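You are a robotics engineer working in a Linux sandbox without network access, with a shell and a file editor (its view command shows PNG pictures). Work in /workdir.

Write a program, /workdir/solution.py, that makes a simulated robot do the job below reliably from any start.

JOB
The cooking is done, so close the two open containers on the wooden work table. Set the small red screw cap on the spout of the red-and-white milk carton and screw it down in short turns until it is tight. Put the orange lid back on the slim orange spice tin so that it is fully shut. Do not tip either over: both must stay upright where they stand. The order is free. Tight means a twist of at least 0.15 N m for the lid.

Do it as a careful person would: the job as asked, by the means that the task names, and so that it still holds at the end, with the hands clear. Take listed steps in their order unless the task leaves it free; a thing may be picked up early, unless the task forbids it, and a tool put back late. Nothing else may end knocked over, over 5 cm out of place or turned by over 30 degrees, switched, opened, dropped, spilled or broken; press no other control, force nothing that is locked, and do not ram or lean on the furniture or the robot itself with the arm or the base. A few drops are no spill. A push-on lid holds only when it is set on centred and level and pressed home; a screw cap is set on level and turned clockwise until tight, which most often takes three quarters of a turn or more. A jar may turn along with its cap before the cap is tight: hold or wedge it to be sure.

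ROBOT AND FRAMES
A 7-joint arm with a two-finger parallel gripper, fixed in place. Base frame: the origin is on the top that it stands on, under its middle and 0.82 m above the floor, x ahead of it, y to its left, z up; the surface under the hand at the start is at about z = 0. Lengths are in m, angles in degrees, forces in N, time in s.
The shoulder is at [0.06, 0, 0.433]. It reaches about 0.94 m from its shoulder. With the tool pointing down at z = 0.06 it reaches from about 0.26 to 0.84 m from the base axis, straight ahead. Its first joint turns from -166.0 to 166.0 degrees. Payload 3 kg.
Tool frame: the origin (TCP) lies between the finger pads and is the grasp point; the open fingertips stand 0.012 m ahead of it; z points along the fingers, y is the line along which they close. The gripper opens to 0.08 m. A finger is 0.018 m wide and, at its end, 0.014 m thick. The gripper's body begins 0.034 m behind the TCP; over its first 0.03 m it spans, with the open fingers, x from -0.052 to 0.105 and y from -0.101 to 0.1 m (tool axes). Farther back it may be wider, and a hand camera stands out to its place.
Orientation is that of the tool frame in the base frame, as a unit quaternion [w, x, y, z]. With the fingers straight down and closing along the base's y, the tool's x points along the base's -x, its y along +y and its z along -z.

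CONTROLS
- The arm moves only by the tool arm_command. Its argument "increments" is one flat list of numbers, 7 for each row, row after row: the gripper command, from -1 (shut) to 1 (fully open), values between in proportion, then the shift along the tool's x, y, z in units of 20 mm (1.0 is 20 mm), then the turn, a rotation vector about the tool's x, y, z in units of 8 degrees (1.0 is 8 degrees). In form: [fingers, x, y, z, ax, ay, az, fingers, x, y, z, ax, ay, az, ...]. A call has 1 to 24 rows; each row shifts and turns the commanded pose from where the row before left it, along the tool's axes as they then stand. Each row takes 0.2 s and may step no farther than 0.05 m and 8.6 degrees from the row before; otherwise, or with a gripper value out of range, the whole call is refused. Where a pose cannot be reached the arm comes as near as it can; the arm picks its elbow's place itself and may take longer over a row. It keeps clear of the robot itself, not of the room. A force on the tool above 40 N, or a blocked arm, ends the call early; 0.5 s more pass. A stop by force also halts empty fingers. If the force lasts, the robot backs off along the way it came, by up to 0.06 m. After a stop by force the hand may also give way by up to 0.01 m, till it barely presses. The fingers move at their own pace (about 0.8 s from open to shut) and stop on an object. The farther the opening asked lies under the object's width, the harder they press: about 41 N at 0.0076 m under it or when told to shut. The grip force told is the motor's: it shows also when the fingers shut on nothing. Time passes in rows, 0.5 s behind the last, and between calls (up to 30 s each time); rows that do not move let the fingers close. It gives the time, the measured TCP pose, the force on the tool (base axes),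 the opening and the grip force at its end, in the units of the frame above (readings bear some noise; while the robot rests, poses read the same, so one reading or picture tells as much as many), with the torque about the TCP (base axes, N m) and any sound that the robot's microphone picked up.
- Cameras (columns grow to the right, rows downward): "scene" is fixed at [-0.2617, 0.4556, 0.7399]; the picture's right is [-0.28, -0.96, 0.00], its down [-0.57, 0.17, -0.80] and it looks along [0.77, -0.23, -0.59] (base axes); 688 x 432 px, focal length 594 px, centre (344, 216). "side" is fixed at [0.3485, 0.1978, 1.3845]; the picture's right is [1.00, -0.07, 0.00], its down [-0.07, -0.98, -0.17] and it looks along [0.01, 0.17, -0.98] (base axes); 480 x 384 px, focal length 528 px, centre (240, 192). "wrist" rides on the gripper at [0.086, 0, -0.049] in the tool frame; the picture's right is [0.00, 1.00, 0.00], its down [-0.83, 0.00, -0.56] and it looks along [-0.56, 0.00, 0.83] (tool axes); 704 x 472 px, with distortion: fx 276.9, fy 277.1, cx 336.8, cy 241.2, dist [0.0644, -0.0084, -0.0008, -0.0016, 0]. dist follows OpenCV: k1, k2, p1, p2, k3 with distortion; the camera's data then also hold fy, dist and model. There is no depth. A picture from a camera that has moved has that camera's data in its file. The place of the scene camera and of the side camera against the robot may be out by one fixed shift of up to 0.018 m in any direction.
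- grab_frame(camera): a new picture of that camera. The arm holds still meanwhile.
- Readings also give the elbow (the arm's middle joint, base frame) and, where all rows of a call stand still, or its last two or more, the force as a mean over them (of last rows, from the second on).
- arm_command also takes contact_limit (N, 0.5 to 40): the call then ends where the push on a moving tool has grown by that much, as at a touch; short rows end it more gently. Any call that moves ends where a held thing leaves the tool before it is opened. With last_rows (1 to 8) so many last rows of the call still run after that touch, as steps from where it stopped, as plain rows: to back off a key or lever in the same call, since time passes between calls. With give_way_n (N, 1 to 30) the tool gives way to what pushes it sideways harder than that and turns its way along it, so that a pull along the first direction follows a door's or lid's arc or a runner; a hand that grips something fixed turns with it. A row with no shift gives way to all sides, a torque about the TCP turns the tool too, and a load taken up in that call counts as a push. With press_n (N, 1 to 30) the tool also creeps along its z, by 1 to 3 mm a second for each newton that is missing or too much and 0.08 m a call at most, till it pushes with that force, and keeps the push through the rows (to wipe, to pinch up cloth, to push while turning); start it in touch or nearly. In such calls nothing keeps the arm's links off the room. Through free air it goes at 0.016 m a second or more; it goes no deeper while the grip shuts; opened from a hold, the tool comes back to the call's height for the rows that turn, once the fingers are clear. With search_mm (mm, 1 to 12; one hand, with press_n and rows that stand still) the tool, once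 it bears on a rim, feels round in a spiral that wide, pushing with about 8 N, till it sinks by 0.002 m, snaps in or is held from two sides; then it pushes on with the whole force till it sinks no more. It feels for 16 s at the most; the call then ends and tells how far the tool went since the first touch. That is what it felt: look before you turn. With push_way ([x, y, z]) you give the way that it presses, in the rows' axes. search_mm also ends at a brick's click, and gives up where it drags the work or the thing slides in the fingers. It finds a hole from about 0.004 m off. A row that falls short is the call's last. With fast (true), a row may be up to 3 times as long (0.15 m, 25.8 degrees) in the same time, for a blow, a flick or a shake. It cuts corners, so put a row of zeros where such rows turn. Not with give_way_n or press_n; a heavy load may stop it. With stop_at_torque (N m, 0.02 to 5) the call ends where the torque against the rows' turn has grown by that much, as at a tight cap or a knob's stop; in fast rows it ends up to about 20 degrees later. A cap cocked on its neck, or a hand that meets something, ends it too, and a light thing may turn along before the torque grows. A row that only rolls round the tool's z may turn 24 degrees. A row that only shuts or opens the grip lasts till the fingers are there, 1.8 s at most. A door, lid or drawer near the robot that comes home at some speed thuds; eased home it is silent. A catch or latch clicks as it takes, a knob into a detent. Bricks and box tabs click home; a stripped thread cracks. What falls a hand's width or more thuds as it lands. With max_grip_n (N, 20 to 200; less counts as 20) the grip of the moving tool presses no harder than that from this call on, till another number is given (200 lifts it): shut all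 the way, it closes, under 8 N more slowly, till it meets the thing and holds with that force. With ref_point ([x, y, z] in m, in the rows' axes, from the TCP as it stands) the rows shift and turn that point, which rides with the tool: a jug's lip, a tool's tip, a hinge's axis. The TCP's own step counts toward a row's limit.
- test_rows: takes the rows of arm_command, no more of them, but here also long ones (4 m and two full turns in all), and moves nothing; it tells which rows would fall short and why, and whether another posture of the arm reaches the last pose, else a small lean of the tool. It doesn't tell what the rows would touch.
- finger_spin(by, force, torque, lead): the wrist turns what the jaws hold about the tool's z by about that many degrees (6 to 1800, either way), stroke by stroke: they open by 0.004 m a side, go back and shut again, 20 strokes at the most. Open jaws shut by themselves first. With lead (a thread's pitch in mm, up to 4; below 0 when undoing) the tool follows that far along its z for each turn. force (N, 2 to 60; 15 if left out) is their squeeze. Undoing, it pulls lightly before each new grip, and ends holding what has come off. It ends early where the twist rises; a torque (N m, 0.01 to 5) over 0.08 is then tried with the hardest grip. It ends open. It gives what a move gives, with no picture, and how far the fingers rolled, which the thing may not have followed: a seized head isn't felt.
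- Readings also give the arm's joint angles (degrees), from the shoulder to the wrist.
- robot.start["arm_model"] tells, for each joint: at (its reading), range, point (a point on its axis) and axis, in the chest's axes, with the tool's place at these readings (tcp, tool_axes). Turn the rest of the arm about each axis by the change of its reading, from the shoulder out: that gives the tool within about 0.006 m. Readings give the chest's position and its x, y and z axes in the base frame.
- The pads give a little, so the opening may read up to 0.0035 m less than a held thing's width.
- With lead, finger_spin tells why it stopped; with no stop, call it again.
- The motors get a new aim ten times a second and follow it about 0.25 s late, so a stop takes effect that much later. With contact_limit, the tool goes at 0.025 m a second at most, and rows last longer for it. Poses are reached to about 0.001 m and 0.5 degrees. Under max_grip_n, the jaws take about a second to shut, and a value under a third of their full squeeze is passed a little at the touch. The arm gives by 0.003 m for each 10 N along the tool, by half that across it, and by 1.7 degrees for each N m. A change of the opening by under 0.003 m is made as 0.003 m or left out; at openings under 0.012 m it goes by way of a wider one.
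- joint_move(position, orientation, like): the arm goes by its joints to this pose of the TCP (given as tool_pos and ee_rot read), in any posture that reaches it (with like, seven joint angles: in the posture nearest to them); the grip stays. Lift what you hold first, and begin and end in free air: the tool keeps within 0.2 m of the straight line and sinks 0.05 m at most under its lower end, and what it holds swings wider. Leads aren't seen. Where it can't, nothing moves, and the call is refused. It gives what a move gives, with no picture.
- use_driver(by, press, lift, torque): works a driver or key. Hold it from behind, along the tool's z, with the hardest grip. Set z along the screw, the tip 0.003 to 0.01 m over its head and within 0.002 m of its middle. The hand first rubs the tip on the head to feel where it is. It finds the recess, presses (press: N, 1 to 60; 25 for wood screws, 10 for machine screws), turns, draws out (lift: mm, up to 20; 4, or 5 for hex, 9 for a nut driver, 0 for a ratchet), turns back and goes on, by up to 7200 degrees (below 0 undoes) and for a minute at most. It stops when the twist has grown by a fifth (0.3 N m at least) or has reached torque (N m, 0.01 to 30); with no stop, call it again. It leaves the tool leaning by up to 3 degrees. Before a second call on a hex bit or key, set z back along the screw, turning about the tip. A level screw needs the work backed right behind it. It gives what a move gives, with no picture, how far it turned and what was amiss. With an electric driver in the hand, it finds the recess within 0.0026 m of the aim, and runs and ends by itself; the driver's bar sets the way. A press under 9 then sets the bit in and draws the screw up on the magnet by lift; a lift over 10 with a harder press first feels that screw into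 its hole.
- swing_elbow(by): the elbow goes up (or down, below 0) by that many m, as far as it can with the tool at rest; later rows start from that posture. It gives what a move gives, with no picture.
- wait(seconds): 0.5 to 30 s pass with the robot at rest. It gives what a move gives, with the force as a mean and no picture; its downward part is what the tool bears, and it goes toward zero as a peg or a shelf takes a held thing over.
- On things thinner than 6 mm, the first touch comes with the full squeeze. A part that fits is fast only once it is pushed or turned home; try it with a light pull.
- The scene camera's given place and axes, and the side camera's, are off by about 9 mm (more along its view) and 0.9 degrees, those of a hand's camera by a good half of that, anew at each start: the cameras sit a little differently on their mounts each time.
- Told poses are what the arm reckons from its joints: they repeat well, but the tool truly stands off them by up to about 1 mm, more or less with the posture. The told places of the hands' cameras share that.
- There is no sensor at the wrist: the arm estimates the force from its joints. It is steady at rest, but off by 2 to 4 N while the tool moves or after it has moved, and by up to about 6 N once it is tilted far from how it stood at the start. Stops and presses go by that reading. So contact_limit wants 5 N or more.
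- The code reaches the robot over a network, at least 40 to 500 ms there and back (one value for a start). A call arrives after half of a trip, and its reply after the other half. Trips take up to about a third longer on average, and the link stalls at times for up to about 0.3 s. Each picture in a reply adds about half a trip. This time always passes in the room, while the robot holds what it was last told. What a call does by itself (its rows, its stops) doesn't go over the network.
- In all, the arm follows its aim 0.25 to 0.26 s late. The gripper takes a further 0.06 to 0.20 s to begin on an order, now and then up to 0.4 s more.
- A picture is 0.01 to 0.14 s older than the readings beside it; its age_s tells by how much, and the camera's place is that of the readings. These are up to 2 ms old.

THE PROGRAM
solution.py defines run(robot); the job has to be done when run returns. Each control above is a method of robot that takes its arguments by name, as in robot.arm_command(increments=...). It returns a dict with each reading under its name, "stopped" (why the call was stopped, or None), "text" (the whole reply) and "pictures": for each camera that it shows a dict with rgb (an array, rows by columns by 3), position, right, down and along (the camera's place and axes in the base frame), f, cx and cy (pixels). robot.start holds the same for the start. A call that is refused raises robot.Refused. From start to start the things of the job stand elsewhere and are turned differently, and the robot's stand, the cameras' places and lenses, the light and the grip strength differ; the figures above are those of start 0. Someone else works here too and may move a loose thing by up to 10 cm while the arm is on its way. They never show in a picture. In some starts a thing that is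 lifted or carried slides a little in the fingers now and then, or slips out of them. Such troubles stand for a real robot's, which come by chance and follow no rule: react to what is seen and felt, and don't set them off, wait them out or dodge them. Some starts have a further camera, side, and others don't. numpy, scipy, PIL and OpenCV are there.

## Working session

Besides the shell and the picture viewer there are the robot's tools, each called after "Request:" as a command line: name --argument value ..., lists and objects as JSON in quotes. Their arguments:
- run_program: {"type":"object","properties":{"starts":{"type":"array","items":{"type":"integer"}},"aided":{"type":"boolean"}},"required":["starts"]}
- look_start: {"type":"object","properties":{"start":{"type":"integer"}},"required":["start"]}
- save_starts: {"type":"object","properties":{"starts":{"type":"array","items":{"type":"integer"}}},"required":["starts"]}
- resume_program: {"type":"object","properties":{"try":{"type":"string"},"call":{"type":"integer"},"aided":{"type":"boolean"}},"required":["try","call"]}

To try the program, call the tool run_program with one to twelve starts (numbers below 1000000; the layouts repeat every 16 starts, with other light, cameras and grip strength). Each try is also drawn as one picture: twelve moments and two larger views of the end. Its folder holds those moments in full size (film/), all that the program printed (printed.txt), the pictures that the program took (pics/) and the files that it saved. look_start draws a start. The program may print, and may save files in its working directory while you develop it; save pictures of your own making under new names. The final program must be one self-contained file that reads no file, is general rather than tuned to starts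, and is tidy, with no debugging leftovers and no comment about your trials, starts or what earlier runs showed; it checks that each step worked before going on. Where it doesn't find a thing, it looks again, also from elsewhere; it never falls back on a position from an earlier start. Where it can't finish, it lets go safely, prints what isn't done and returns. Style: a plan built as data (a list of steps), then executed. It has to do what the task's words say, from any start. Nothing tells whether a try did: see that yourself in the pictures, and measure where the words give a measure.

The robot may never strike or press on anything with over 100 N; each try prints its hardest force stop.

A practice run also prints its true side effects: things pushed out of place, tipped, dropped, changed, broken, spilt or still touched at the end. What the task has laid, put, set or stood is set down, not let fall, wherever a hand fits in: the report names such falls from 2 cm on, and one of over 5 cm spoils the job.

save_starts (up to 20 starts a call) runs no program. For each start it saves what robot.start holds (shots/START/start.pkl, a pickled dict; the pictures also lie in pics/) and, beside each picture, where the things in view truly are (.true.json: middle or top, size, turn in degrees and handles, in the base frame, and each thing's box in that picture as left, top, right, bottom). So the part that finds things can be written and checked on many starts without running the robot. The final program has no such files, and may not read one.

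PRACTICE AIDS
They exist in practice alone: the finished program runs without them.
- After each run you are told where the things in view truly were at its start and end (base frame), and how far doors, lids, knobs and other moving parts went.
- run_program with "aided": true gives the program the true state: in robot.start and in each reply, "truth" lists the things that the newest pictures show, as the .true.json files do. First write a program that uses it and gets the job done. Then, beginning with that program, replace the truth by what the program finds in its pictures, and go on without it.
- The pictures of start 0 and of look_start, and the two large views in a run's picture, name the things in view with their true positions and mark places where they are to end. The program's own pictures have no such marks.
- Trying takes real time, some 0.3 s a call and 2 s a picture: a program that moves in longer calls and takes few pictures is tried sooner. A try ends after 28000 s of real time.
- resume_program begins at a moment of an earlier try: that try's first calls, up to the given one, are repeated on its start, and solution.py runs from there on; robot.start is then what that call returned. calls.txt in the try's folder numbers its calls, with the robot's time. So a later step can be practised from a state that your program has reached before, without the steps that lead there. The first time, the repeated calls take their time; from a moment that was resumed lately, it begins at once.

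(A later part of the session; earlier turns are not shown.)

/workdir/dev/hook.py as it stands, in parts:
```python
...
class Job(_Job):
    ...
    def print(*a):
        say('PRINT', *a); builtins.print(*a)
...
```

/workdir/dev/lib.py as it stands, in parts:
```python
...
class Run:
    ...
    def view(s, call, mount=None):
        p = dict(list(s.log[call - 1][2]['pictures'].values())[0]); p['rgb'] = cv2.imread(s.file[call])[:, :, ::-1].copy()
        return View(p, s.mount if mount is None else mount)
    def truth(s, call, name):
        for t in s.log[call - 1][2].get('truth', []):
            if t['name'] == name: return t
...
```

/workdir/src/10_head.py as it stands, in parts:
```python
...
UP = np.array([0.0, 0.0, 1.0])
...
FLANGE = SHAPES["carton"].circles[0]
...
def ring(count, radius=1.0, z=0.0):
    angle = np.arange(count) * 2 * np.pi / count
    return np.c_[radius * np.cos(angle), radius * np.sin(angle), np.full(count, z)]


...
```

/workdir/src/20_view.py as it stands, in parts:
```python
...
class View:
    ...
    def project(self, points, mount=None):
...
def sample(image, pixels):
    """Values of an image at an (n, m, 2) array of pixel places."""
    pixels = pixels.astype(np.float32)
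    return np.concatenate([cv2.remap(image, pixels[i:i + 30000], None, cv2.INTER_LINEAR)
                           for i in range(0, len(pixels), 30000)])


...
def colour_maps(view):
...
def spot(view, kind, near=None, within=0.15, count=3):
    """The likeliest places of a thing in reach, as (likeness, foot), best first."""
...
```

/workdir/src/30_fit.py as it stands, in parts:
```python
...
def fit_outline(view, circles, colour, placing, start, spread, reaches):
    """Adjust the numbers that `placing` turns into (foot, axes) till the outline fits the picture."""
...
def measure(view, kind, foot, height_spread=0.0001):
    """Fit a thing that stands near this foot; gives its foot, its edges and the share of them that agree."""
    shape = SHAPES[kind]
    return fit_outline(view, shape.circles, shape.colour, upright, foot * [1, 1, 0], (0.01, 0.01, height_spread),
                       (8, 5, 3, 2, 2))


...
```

```bash
cd /workdir; cat > dev/t_cap.py <<'E'
import sys; sys.path.insert(0,'dev')
from lib import *
def capz(view, foot):
    f, _, a = fit_outline(view, (FLANGE,), "pale", upright, foot, (0.002, 0.002, 0.0001), (10, 5, 3, 2))
    f=f*[1,1,0]
    g, _, b = fit_outline(view, ((0.0129, 0.0),), "red", upright, f + 0.194 * UP, (0.00002, 0.00002, 0.003), (10, 5, 2, 2))
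    return f,round(a,2),round(g[2],4),round(b,2)
for name,calls in (('018',(11,24,33,44,53,62,70,80,89,98,109,122,141)),('016_start5',(69,80,91,98,105,114,121,175)),('016_start6',(85,95,98,252)),('017',(37,56,138,153))):
    r=Run(name)
    for c in calls:
        while c not in r.file: c-=1
        t=r.truth(c,'milk carton'); l=r.truth(c,'lid')
        print(name,c,*capz(r.view(c),np.array(t['centre'])*[1,1,0]+[0.001,-0.001,0]),'truth',t['centre'][:2],l['centre'],l['tilt'])
r=Run('016_start5')
for c in sorted(r.file):
    if c>177:
        t=r.truth(c,'milk carton')
        if t is None: continue
        v=r.view(c); f=np.array(t['centre'])*[1,1,0]
        s=spot(v,'carton',f,0.03,1)
        maps=colour_maps(v)
        sh=[sample(maps['pale'],v.project(f+ring(24,rr,z)[None])).mean().round(2) for rr,z in ((0.013,0.190),(0.0145,0.188))]
        print(c,[(round(a,2),np.round((b-f)*1000,1)) for a,b in s],sh,[round(measure(v,'carton',b)[2],2) for a,b in s],[round(fit_outline(v,(FLANGE,),'pale',upright,f,(0.01,0.01,0.0001),(8,5,3,2,2))[2],2)],v.project(f+0.19*UP).round())
E
python dev/t_cap.py; python dev/lib.py 016_start5 4 0.45 all 179 185 187 191 195 199 203 207
```

```text
018 11 [0.1969 0.3233 0.    ] 0.52 0.1928 0.37 truth [0.197, 0.323] [0.197, 0.323, 0.199] 0
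018 24 [0.1965 0.3243 0.    ] 0.52 0.1929 0.37 truth [0.197, 0.324] [0.197, 0.324, 0.199] 0
018 33 [0.1977 0.3226 0.    ] 0.52 0.1928 0.4 truth [0.198, 0.322] [0.198, 0.323, 0.199] 0
018 44 [ 0.1966  0.3223 -0.    ] 0.51 0.1928 0.4 truth [0.197, 0.323] [0.197, 0.323, 0.199] 0
018 53 [ 0.1962  0.3235 -0.    ] 0.51 0.1928 0.39 truth [0.196, 0.323] [0.196, 0.324, 0.199] 0
018 62 [0.1947 0.3255 0.    ] 0.51 0.1929 0.34 truth [0.195, 0.325] [0.195, 0.326, 0.199] 1
018 70 [ 0.195   0.3229 -0.    ] 0.53 0.1939 0.41 truth [0.195, 0.323] [0.196, 0.322, 0.203] 4
018 80 [ 0.1932  0.3225 -0.    ] 0.5 0.1927 0.42 truth [0.194, 0.323] [0.193, 0.322, 0.199] 0
018 89 [ 0.1924  0.3209 -0.    ] 0.61 0.1917 0.1 truth [0.193, 0.321] [0.195, 0.324, 0.204] 0
018 98 [0.1909 0.3229 0.    ] 0.52 0.1929 0.39 truth [0.191, 0.323] [0.191, 0.323, 0.199] 0
018 109 [0.1916 0.3211 0.    ] 0.51 0.1928 0.38 truth [0.192, 0.321] [0.192, 0.321, 0.199] 0
018 122 [ 0.1903  0.3191 -0.    ] 0.61 0.1984 0.14 truth [0.19, 0.319] [0.189, 0.319, 0.204] 0
018 141 [ 0.1905  0.3192 -0.    ] 0.64 0.1915 0.19 truth [0.19, 0.319] [0.191, 0.322, 0.203] 1
016_start5 69 [ 0.1972  0.3219 -0.    ] 0.64 0.1991 0.49 truth [0.197, 0.322] [0.197, 0.323, 0.204] 0
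016_start5 80 [ 0.1971  0.3217 -0.    ] 0.63 0.1998 0.44 truth [0.197, 0.322] [0.197, 0.324, 0.204] 0
016_start5 91 [0.1973 0.3217 0.    ] 0.62 0.1959 0.38 truth [0.197, 0.322] [0.198, 0.321, 0.204] 0
016_start5 98 [ 0.1971  0.3218 -0.    ] 0.67 0.1928 0.11 truth [0.197, 0.322] [0.196, 0.325, 0.204] 0
016_start5 105 [ 0.1974  0.3214 -0.    ] 0.59 0.1955 0.37 truth [0.197, 0.322] [0.198, 0.32, 0.204] 0
016_start5 114 [ 0.197   0.3217 -0.    ] 0.62 0.1988 0.27 truth [0.197, 0.322] [0.196, 0.323, 0.204] 0
016_start5 121 [0.1972 0.3218 0.    ] 0.64 0.198 0.12 truth [0.197, 0.322] [0.198, 0.323, 0.204] 0
016_start5 175 [ 0.1973  0.3217 -0.    ] 0.62 0.1926 0.4 truth [0.197, 0.322] [0.197, 0.322, 0.199] 0
016_start6 85 [ 0.3141 -0.0505  0.    ] 0.43 0.1953 0.36 truth [0.315, -0.051] [0.314, -0.051, 0.2] 6
016_start6 95 [ 0.3154 -0.0506 -0.    ] 0.6 0.1932 0.4 truth [0.315, -0.051] [0.315, -0.051, 0.199] 0
016_start6 98 [ 0.3158 -0.0511 -0.    ] 0.37 0.1932 0.4 truth [0.315, -0.051] [0.315, -0.051, 0.199] 0
016_start6 252 [ 0.3173 -0.052  -0.    ] 0.3 0.1933 0.21 truth [0.316, -0.052] [0.316, -0.052, 0.196] 0
017 37 [ 0.1973  0.3215 -0.    ] 0.7 0.1928 0.0 truth [0.197, 0.322] [0.195, 0.327, 0.2] 39
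017 56 [ 0.1974  0.3212 -0.    ] 0.74 0.1912 0.0 truth [0.197, 0.322] [0.194, 0.328, 0.199] 39
017 138 [ 0.1971  0.3214 -0.    ] 0.58 0.1938 0.1 truth [0.197, 0.321] [0.195, 0.323, 0.2] 24
017 153 [ 0.1971  0.3213 -0.    ] 0.63 0.1926 0.08 truth [0.197, 0.321] [0.195, 0.324, 0.2] 22
178 [(0.25, array([-24.9, -16.1,   0. ]))] [np.float32(0.25), np.float32(0.54)] [np.float64(0.13)] [np.float64(0.66)] [335. 262.]
184 [] [np.float32(0.05), np.float32(0.33)] [] [np.float64(0.81)] [333. 191.]
185 [] [np.float32(0.05), np.float32(0.33)] [] [np.float64(0.79)] [333. 191.]
187 [(0.41, array([ 1.8, -0.1,  0. ]))] [np.float32(0.38), np.float32(0.51)] [np.float64(0.76)] [np.float64(0.77)] [503.  70.]
190 [] [np.float32(0.08), np.float32(0.35)] [] [np.float64(0.79)] [304. 182.]
191 [] [np.float32(0.06), np.float32(0.34)] [] [np.float64(0.8)] [304. 182.]
194 [(0.18, array([-12.6,  -1.6,   0. ]))] [np.float32(0.32), np.float32(0.34)] [np.float64(0.64)] [np.float64(0.66)] [169. 132.]
195 [(0.18, array([-12.7,  -1.6,   0. ]))] [np.float32(0.31), np.float32(0.34)] [np.float64(0.64)] [np.float64(0.66)] [169. 132.]
198 [(0.19, array([-13.4,  -3. ,   0. ]))] [np.float32(0.29), np.float32(0.27)] [np.float64(0.24)] [np.float64(0.67)] [123. 110.]
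199 [(0.19, array([-13.4,  -3. ,   0. ]))] [np.float32(0.29), np.float32(0.27)] [np.float64(0.12)] [np.float64(0.66)] [123. 110.]
202 [] [np.float32(0.34), np.float32(0.35)] [] [np.float64(0.77)] [491. 135.]
203 [] [np.float32(0.33), np.float32(0.34)] [] [np.float64(0.78)] [491. 135.]
206 [(0.23, array([27.7,  8. ,  0. ]))] [np.float32(0.14), np.float32(0.25)] [np.float64(0.13)] [np.float64(0.34)] [683.  -4.]
207 [(0.23, array([27.8,  7.2,  0. ]))] [np.float32(0.12), np.float32(0.25)] [np.float64(0.12)] [np.float64(0.34)] [683.  -4.]
208 [(0.22, array([28.2,  7.5,  0. ]))] [np.float32(0.14), np.float32(0.25)] [np.float64(0.16)] [np.float64(0.34)] [683.  -4.]
210 [] [np.float32(0.05), np.float32(0.31)] [] [np.float64(0.84)] [333. 190.]
212 [(0.4, array([3.1, 0.2, 0. ]))] [np.float32(0.43), np.float32(0.4)] [np.float64(0.76)] [np.float64(0.76)] [503.  70.]
214 [] [np.float32(0.05), np.float32(0.34)] [] [np.float64(0.88)] [305. 184.]
217 [(0.18, array([-11.2,  -1.7,   0. ]))] [np.float32(0.3), np.float32(0.31)] [np.float64(0.63)] [np.float64(0.64)] [170. 132.]
218 [(0.18, array([-11.2,  -1.7,   0. ]))] [np.float32(0.31), np.float32(0.31)] [np.float64(0.63)] [np.float64(0.64)] [170. 132.]
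221 [(0.2, array([-11.5,  -5.5,   0. ]))] [np.float32(0.29), np.float32(0.27)] [np.float64(0.65)] [np.float64(0.66)] [123. 108.]
222 [(0.2, array([-11.5,  -5.5,   0. ]))] [np.float32(0.28), np.float32(0.27)] [np.float64(0.63)] [np.float64(0.66)] [123. 108.]
224 [] [np.float32(0.29), np.float32(0.4)] [] [np.float64(0.72)] [491. 134.]
227 [(0.25, array([29.5,  4.8,  0. ]))] [np.float32(0.12), np.float32(0.23)] [np.float64(0.12)] [np.float64(0.33)] [686.  -2.]
228 [(0.25, array([29.5,  4.8,  0. ]))] [np.float32(0.12), np.float32(0.24)] [np.float64(0.15)] [np.float64(0.34)] [686.  -2.]
229 [(0.25, array([29.5,  4.8,  0. ]))] [np.float32(0.12), np.float32(0.23)] [np.float64(0.15)] [np.float64(0.33)] [686.  -2.]
233 [] [np.float32(0.0), np.float32(0.0)] [] [0.0] [ 130. -384.]
234 [] [np.float32(0.0), np.float32(0.0)] [] [0.0] [ 130. -384.]
238 [] [np.float32(0.0), np.float32(0.0)] [] [0.0] [ 119. -383.]
239 [] [np.float32(0.0), np.float32(0.0)] [] [0.0] [ 120. -383.]
241 [] [np.float32(0.0), np.float32(0.0)] [] [0.0] [ 200. -384.]
242 [] [np.float32(0.0), np.float32(0.0)] [] [0.0] [ 200. -384.]
244 [] [np.float32(0.0), np.float32(0.0)] [] [0.0] [ 200. -384.]
245 [] [np.float32(0.0), np.float32(0.0)] [] [0.0] [ 200. -384.]Traceback (most recent call last):
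  File "/workdir/dev/lib.py", line 25, in <module>
    im = cv2.imread(r.file[c])
                    ~~~~~~^^^
KeyError: 179
```

View /workdir/v/a.png

```text
The path /workdir/v/a.png does not exist. Please provide a valid path.
```

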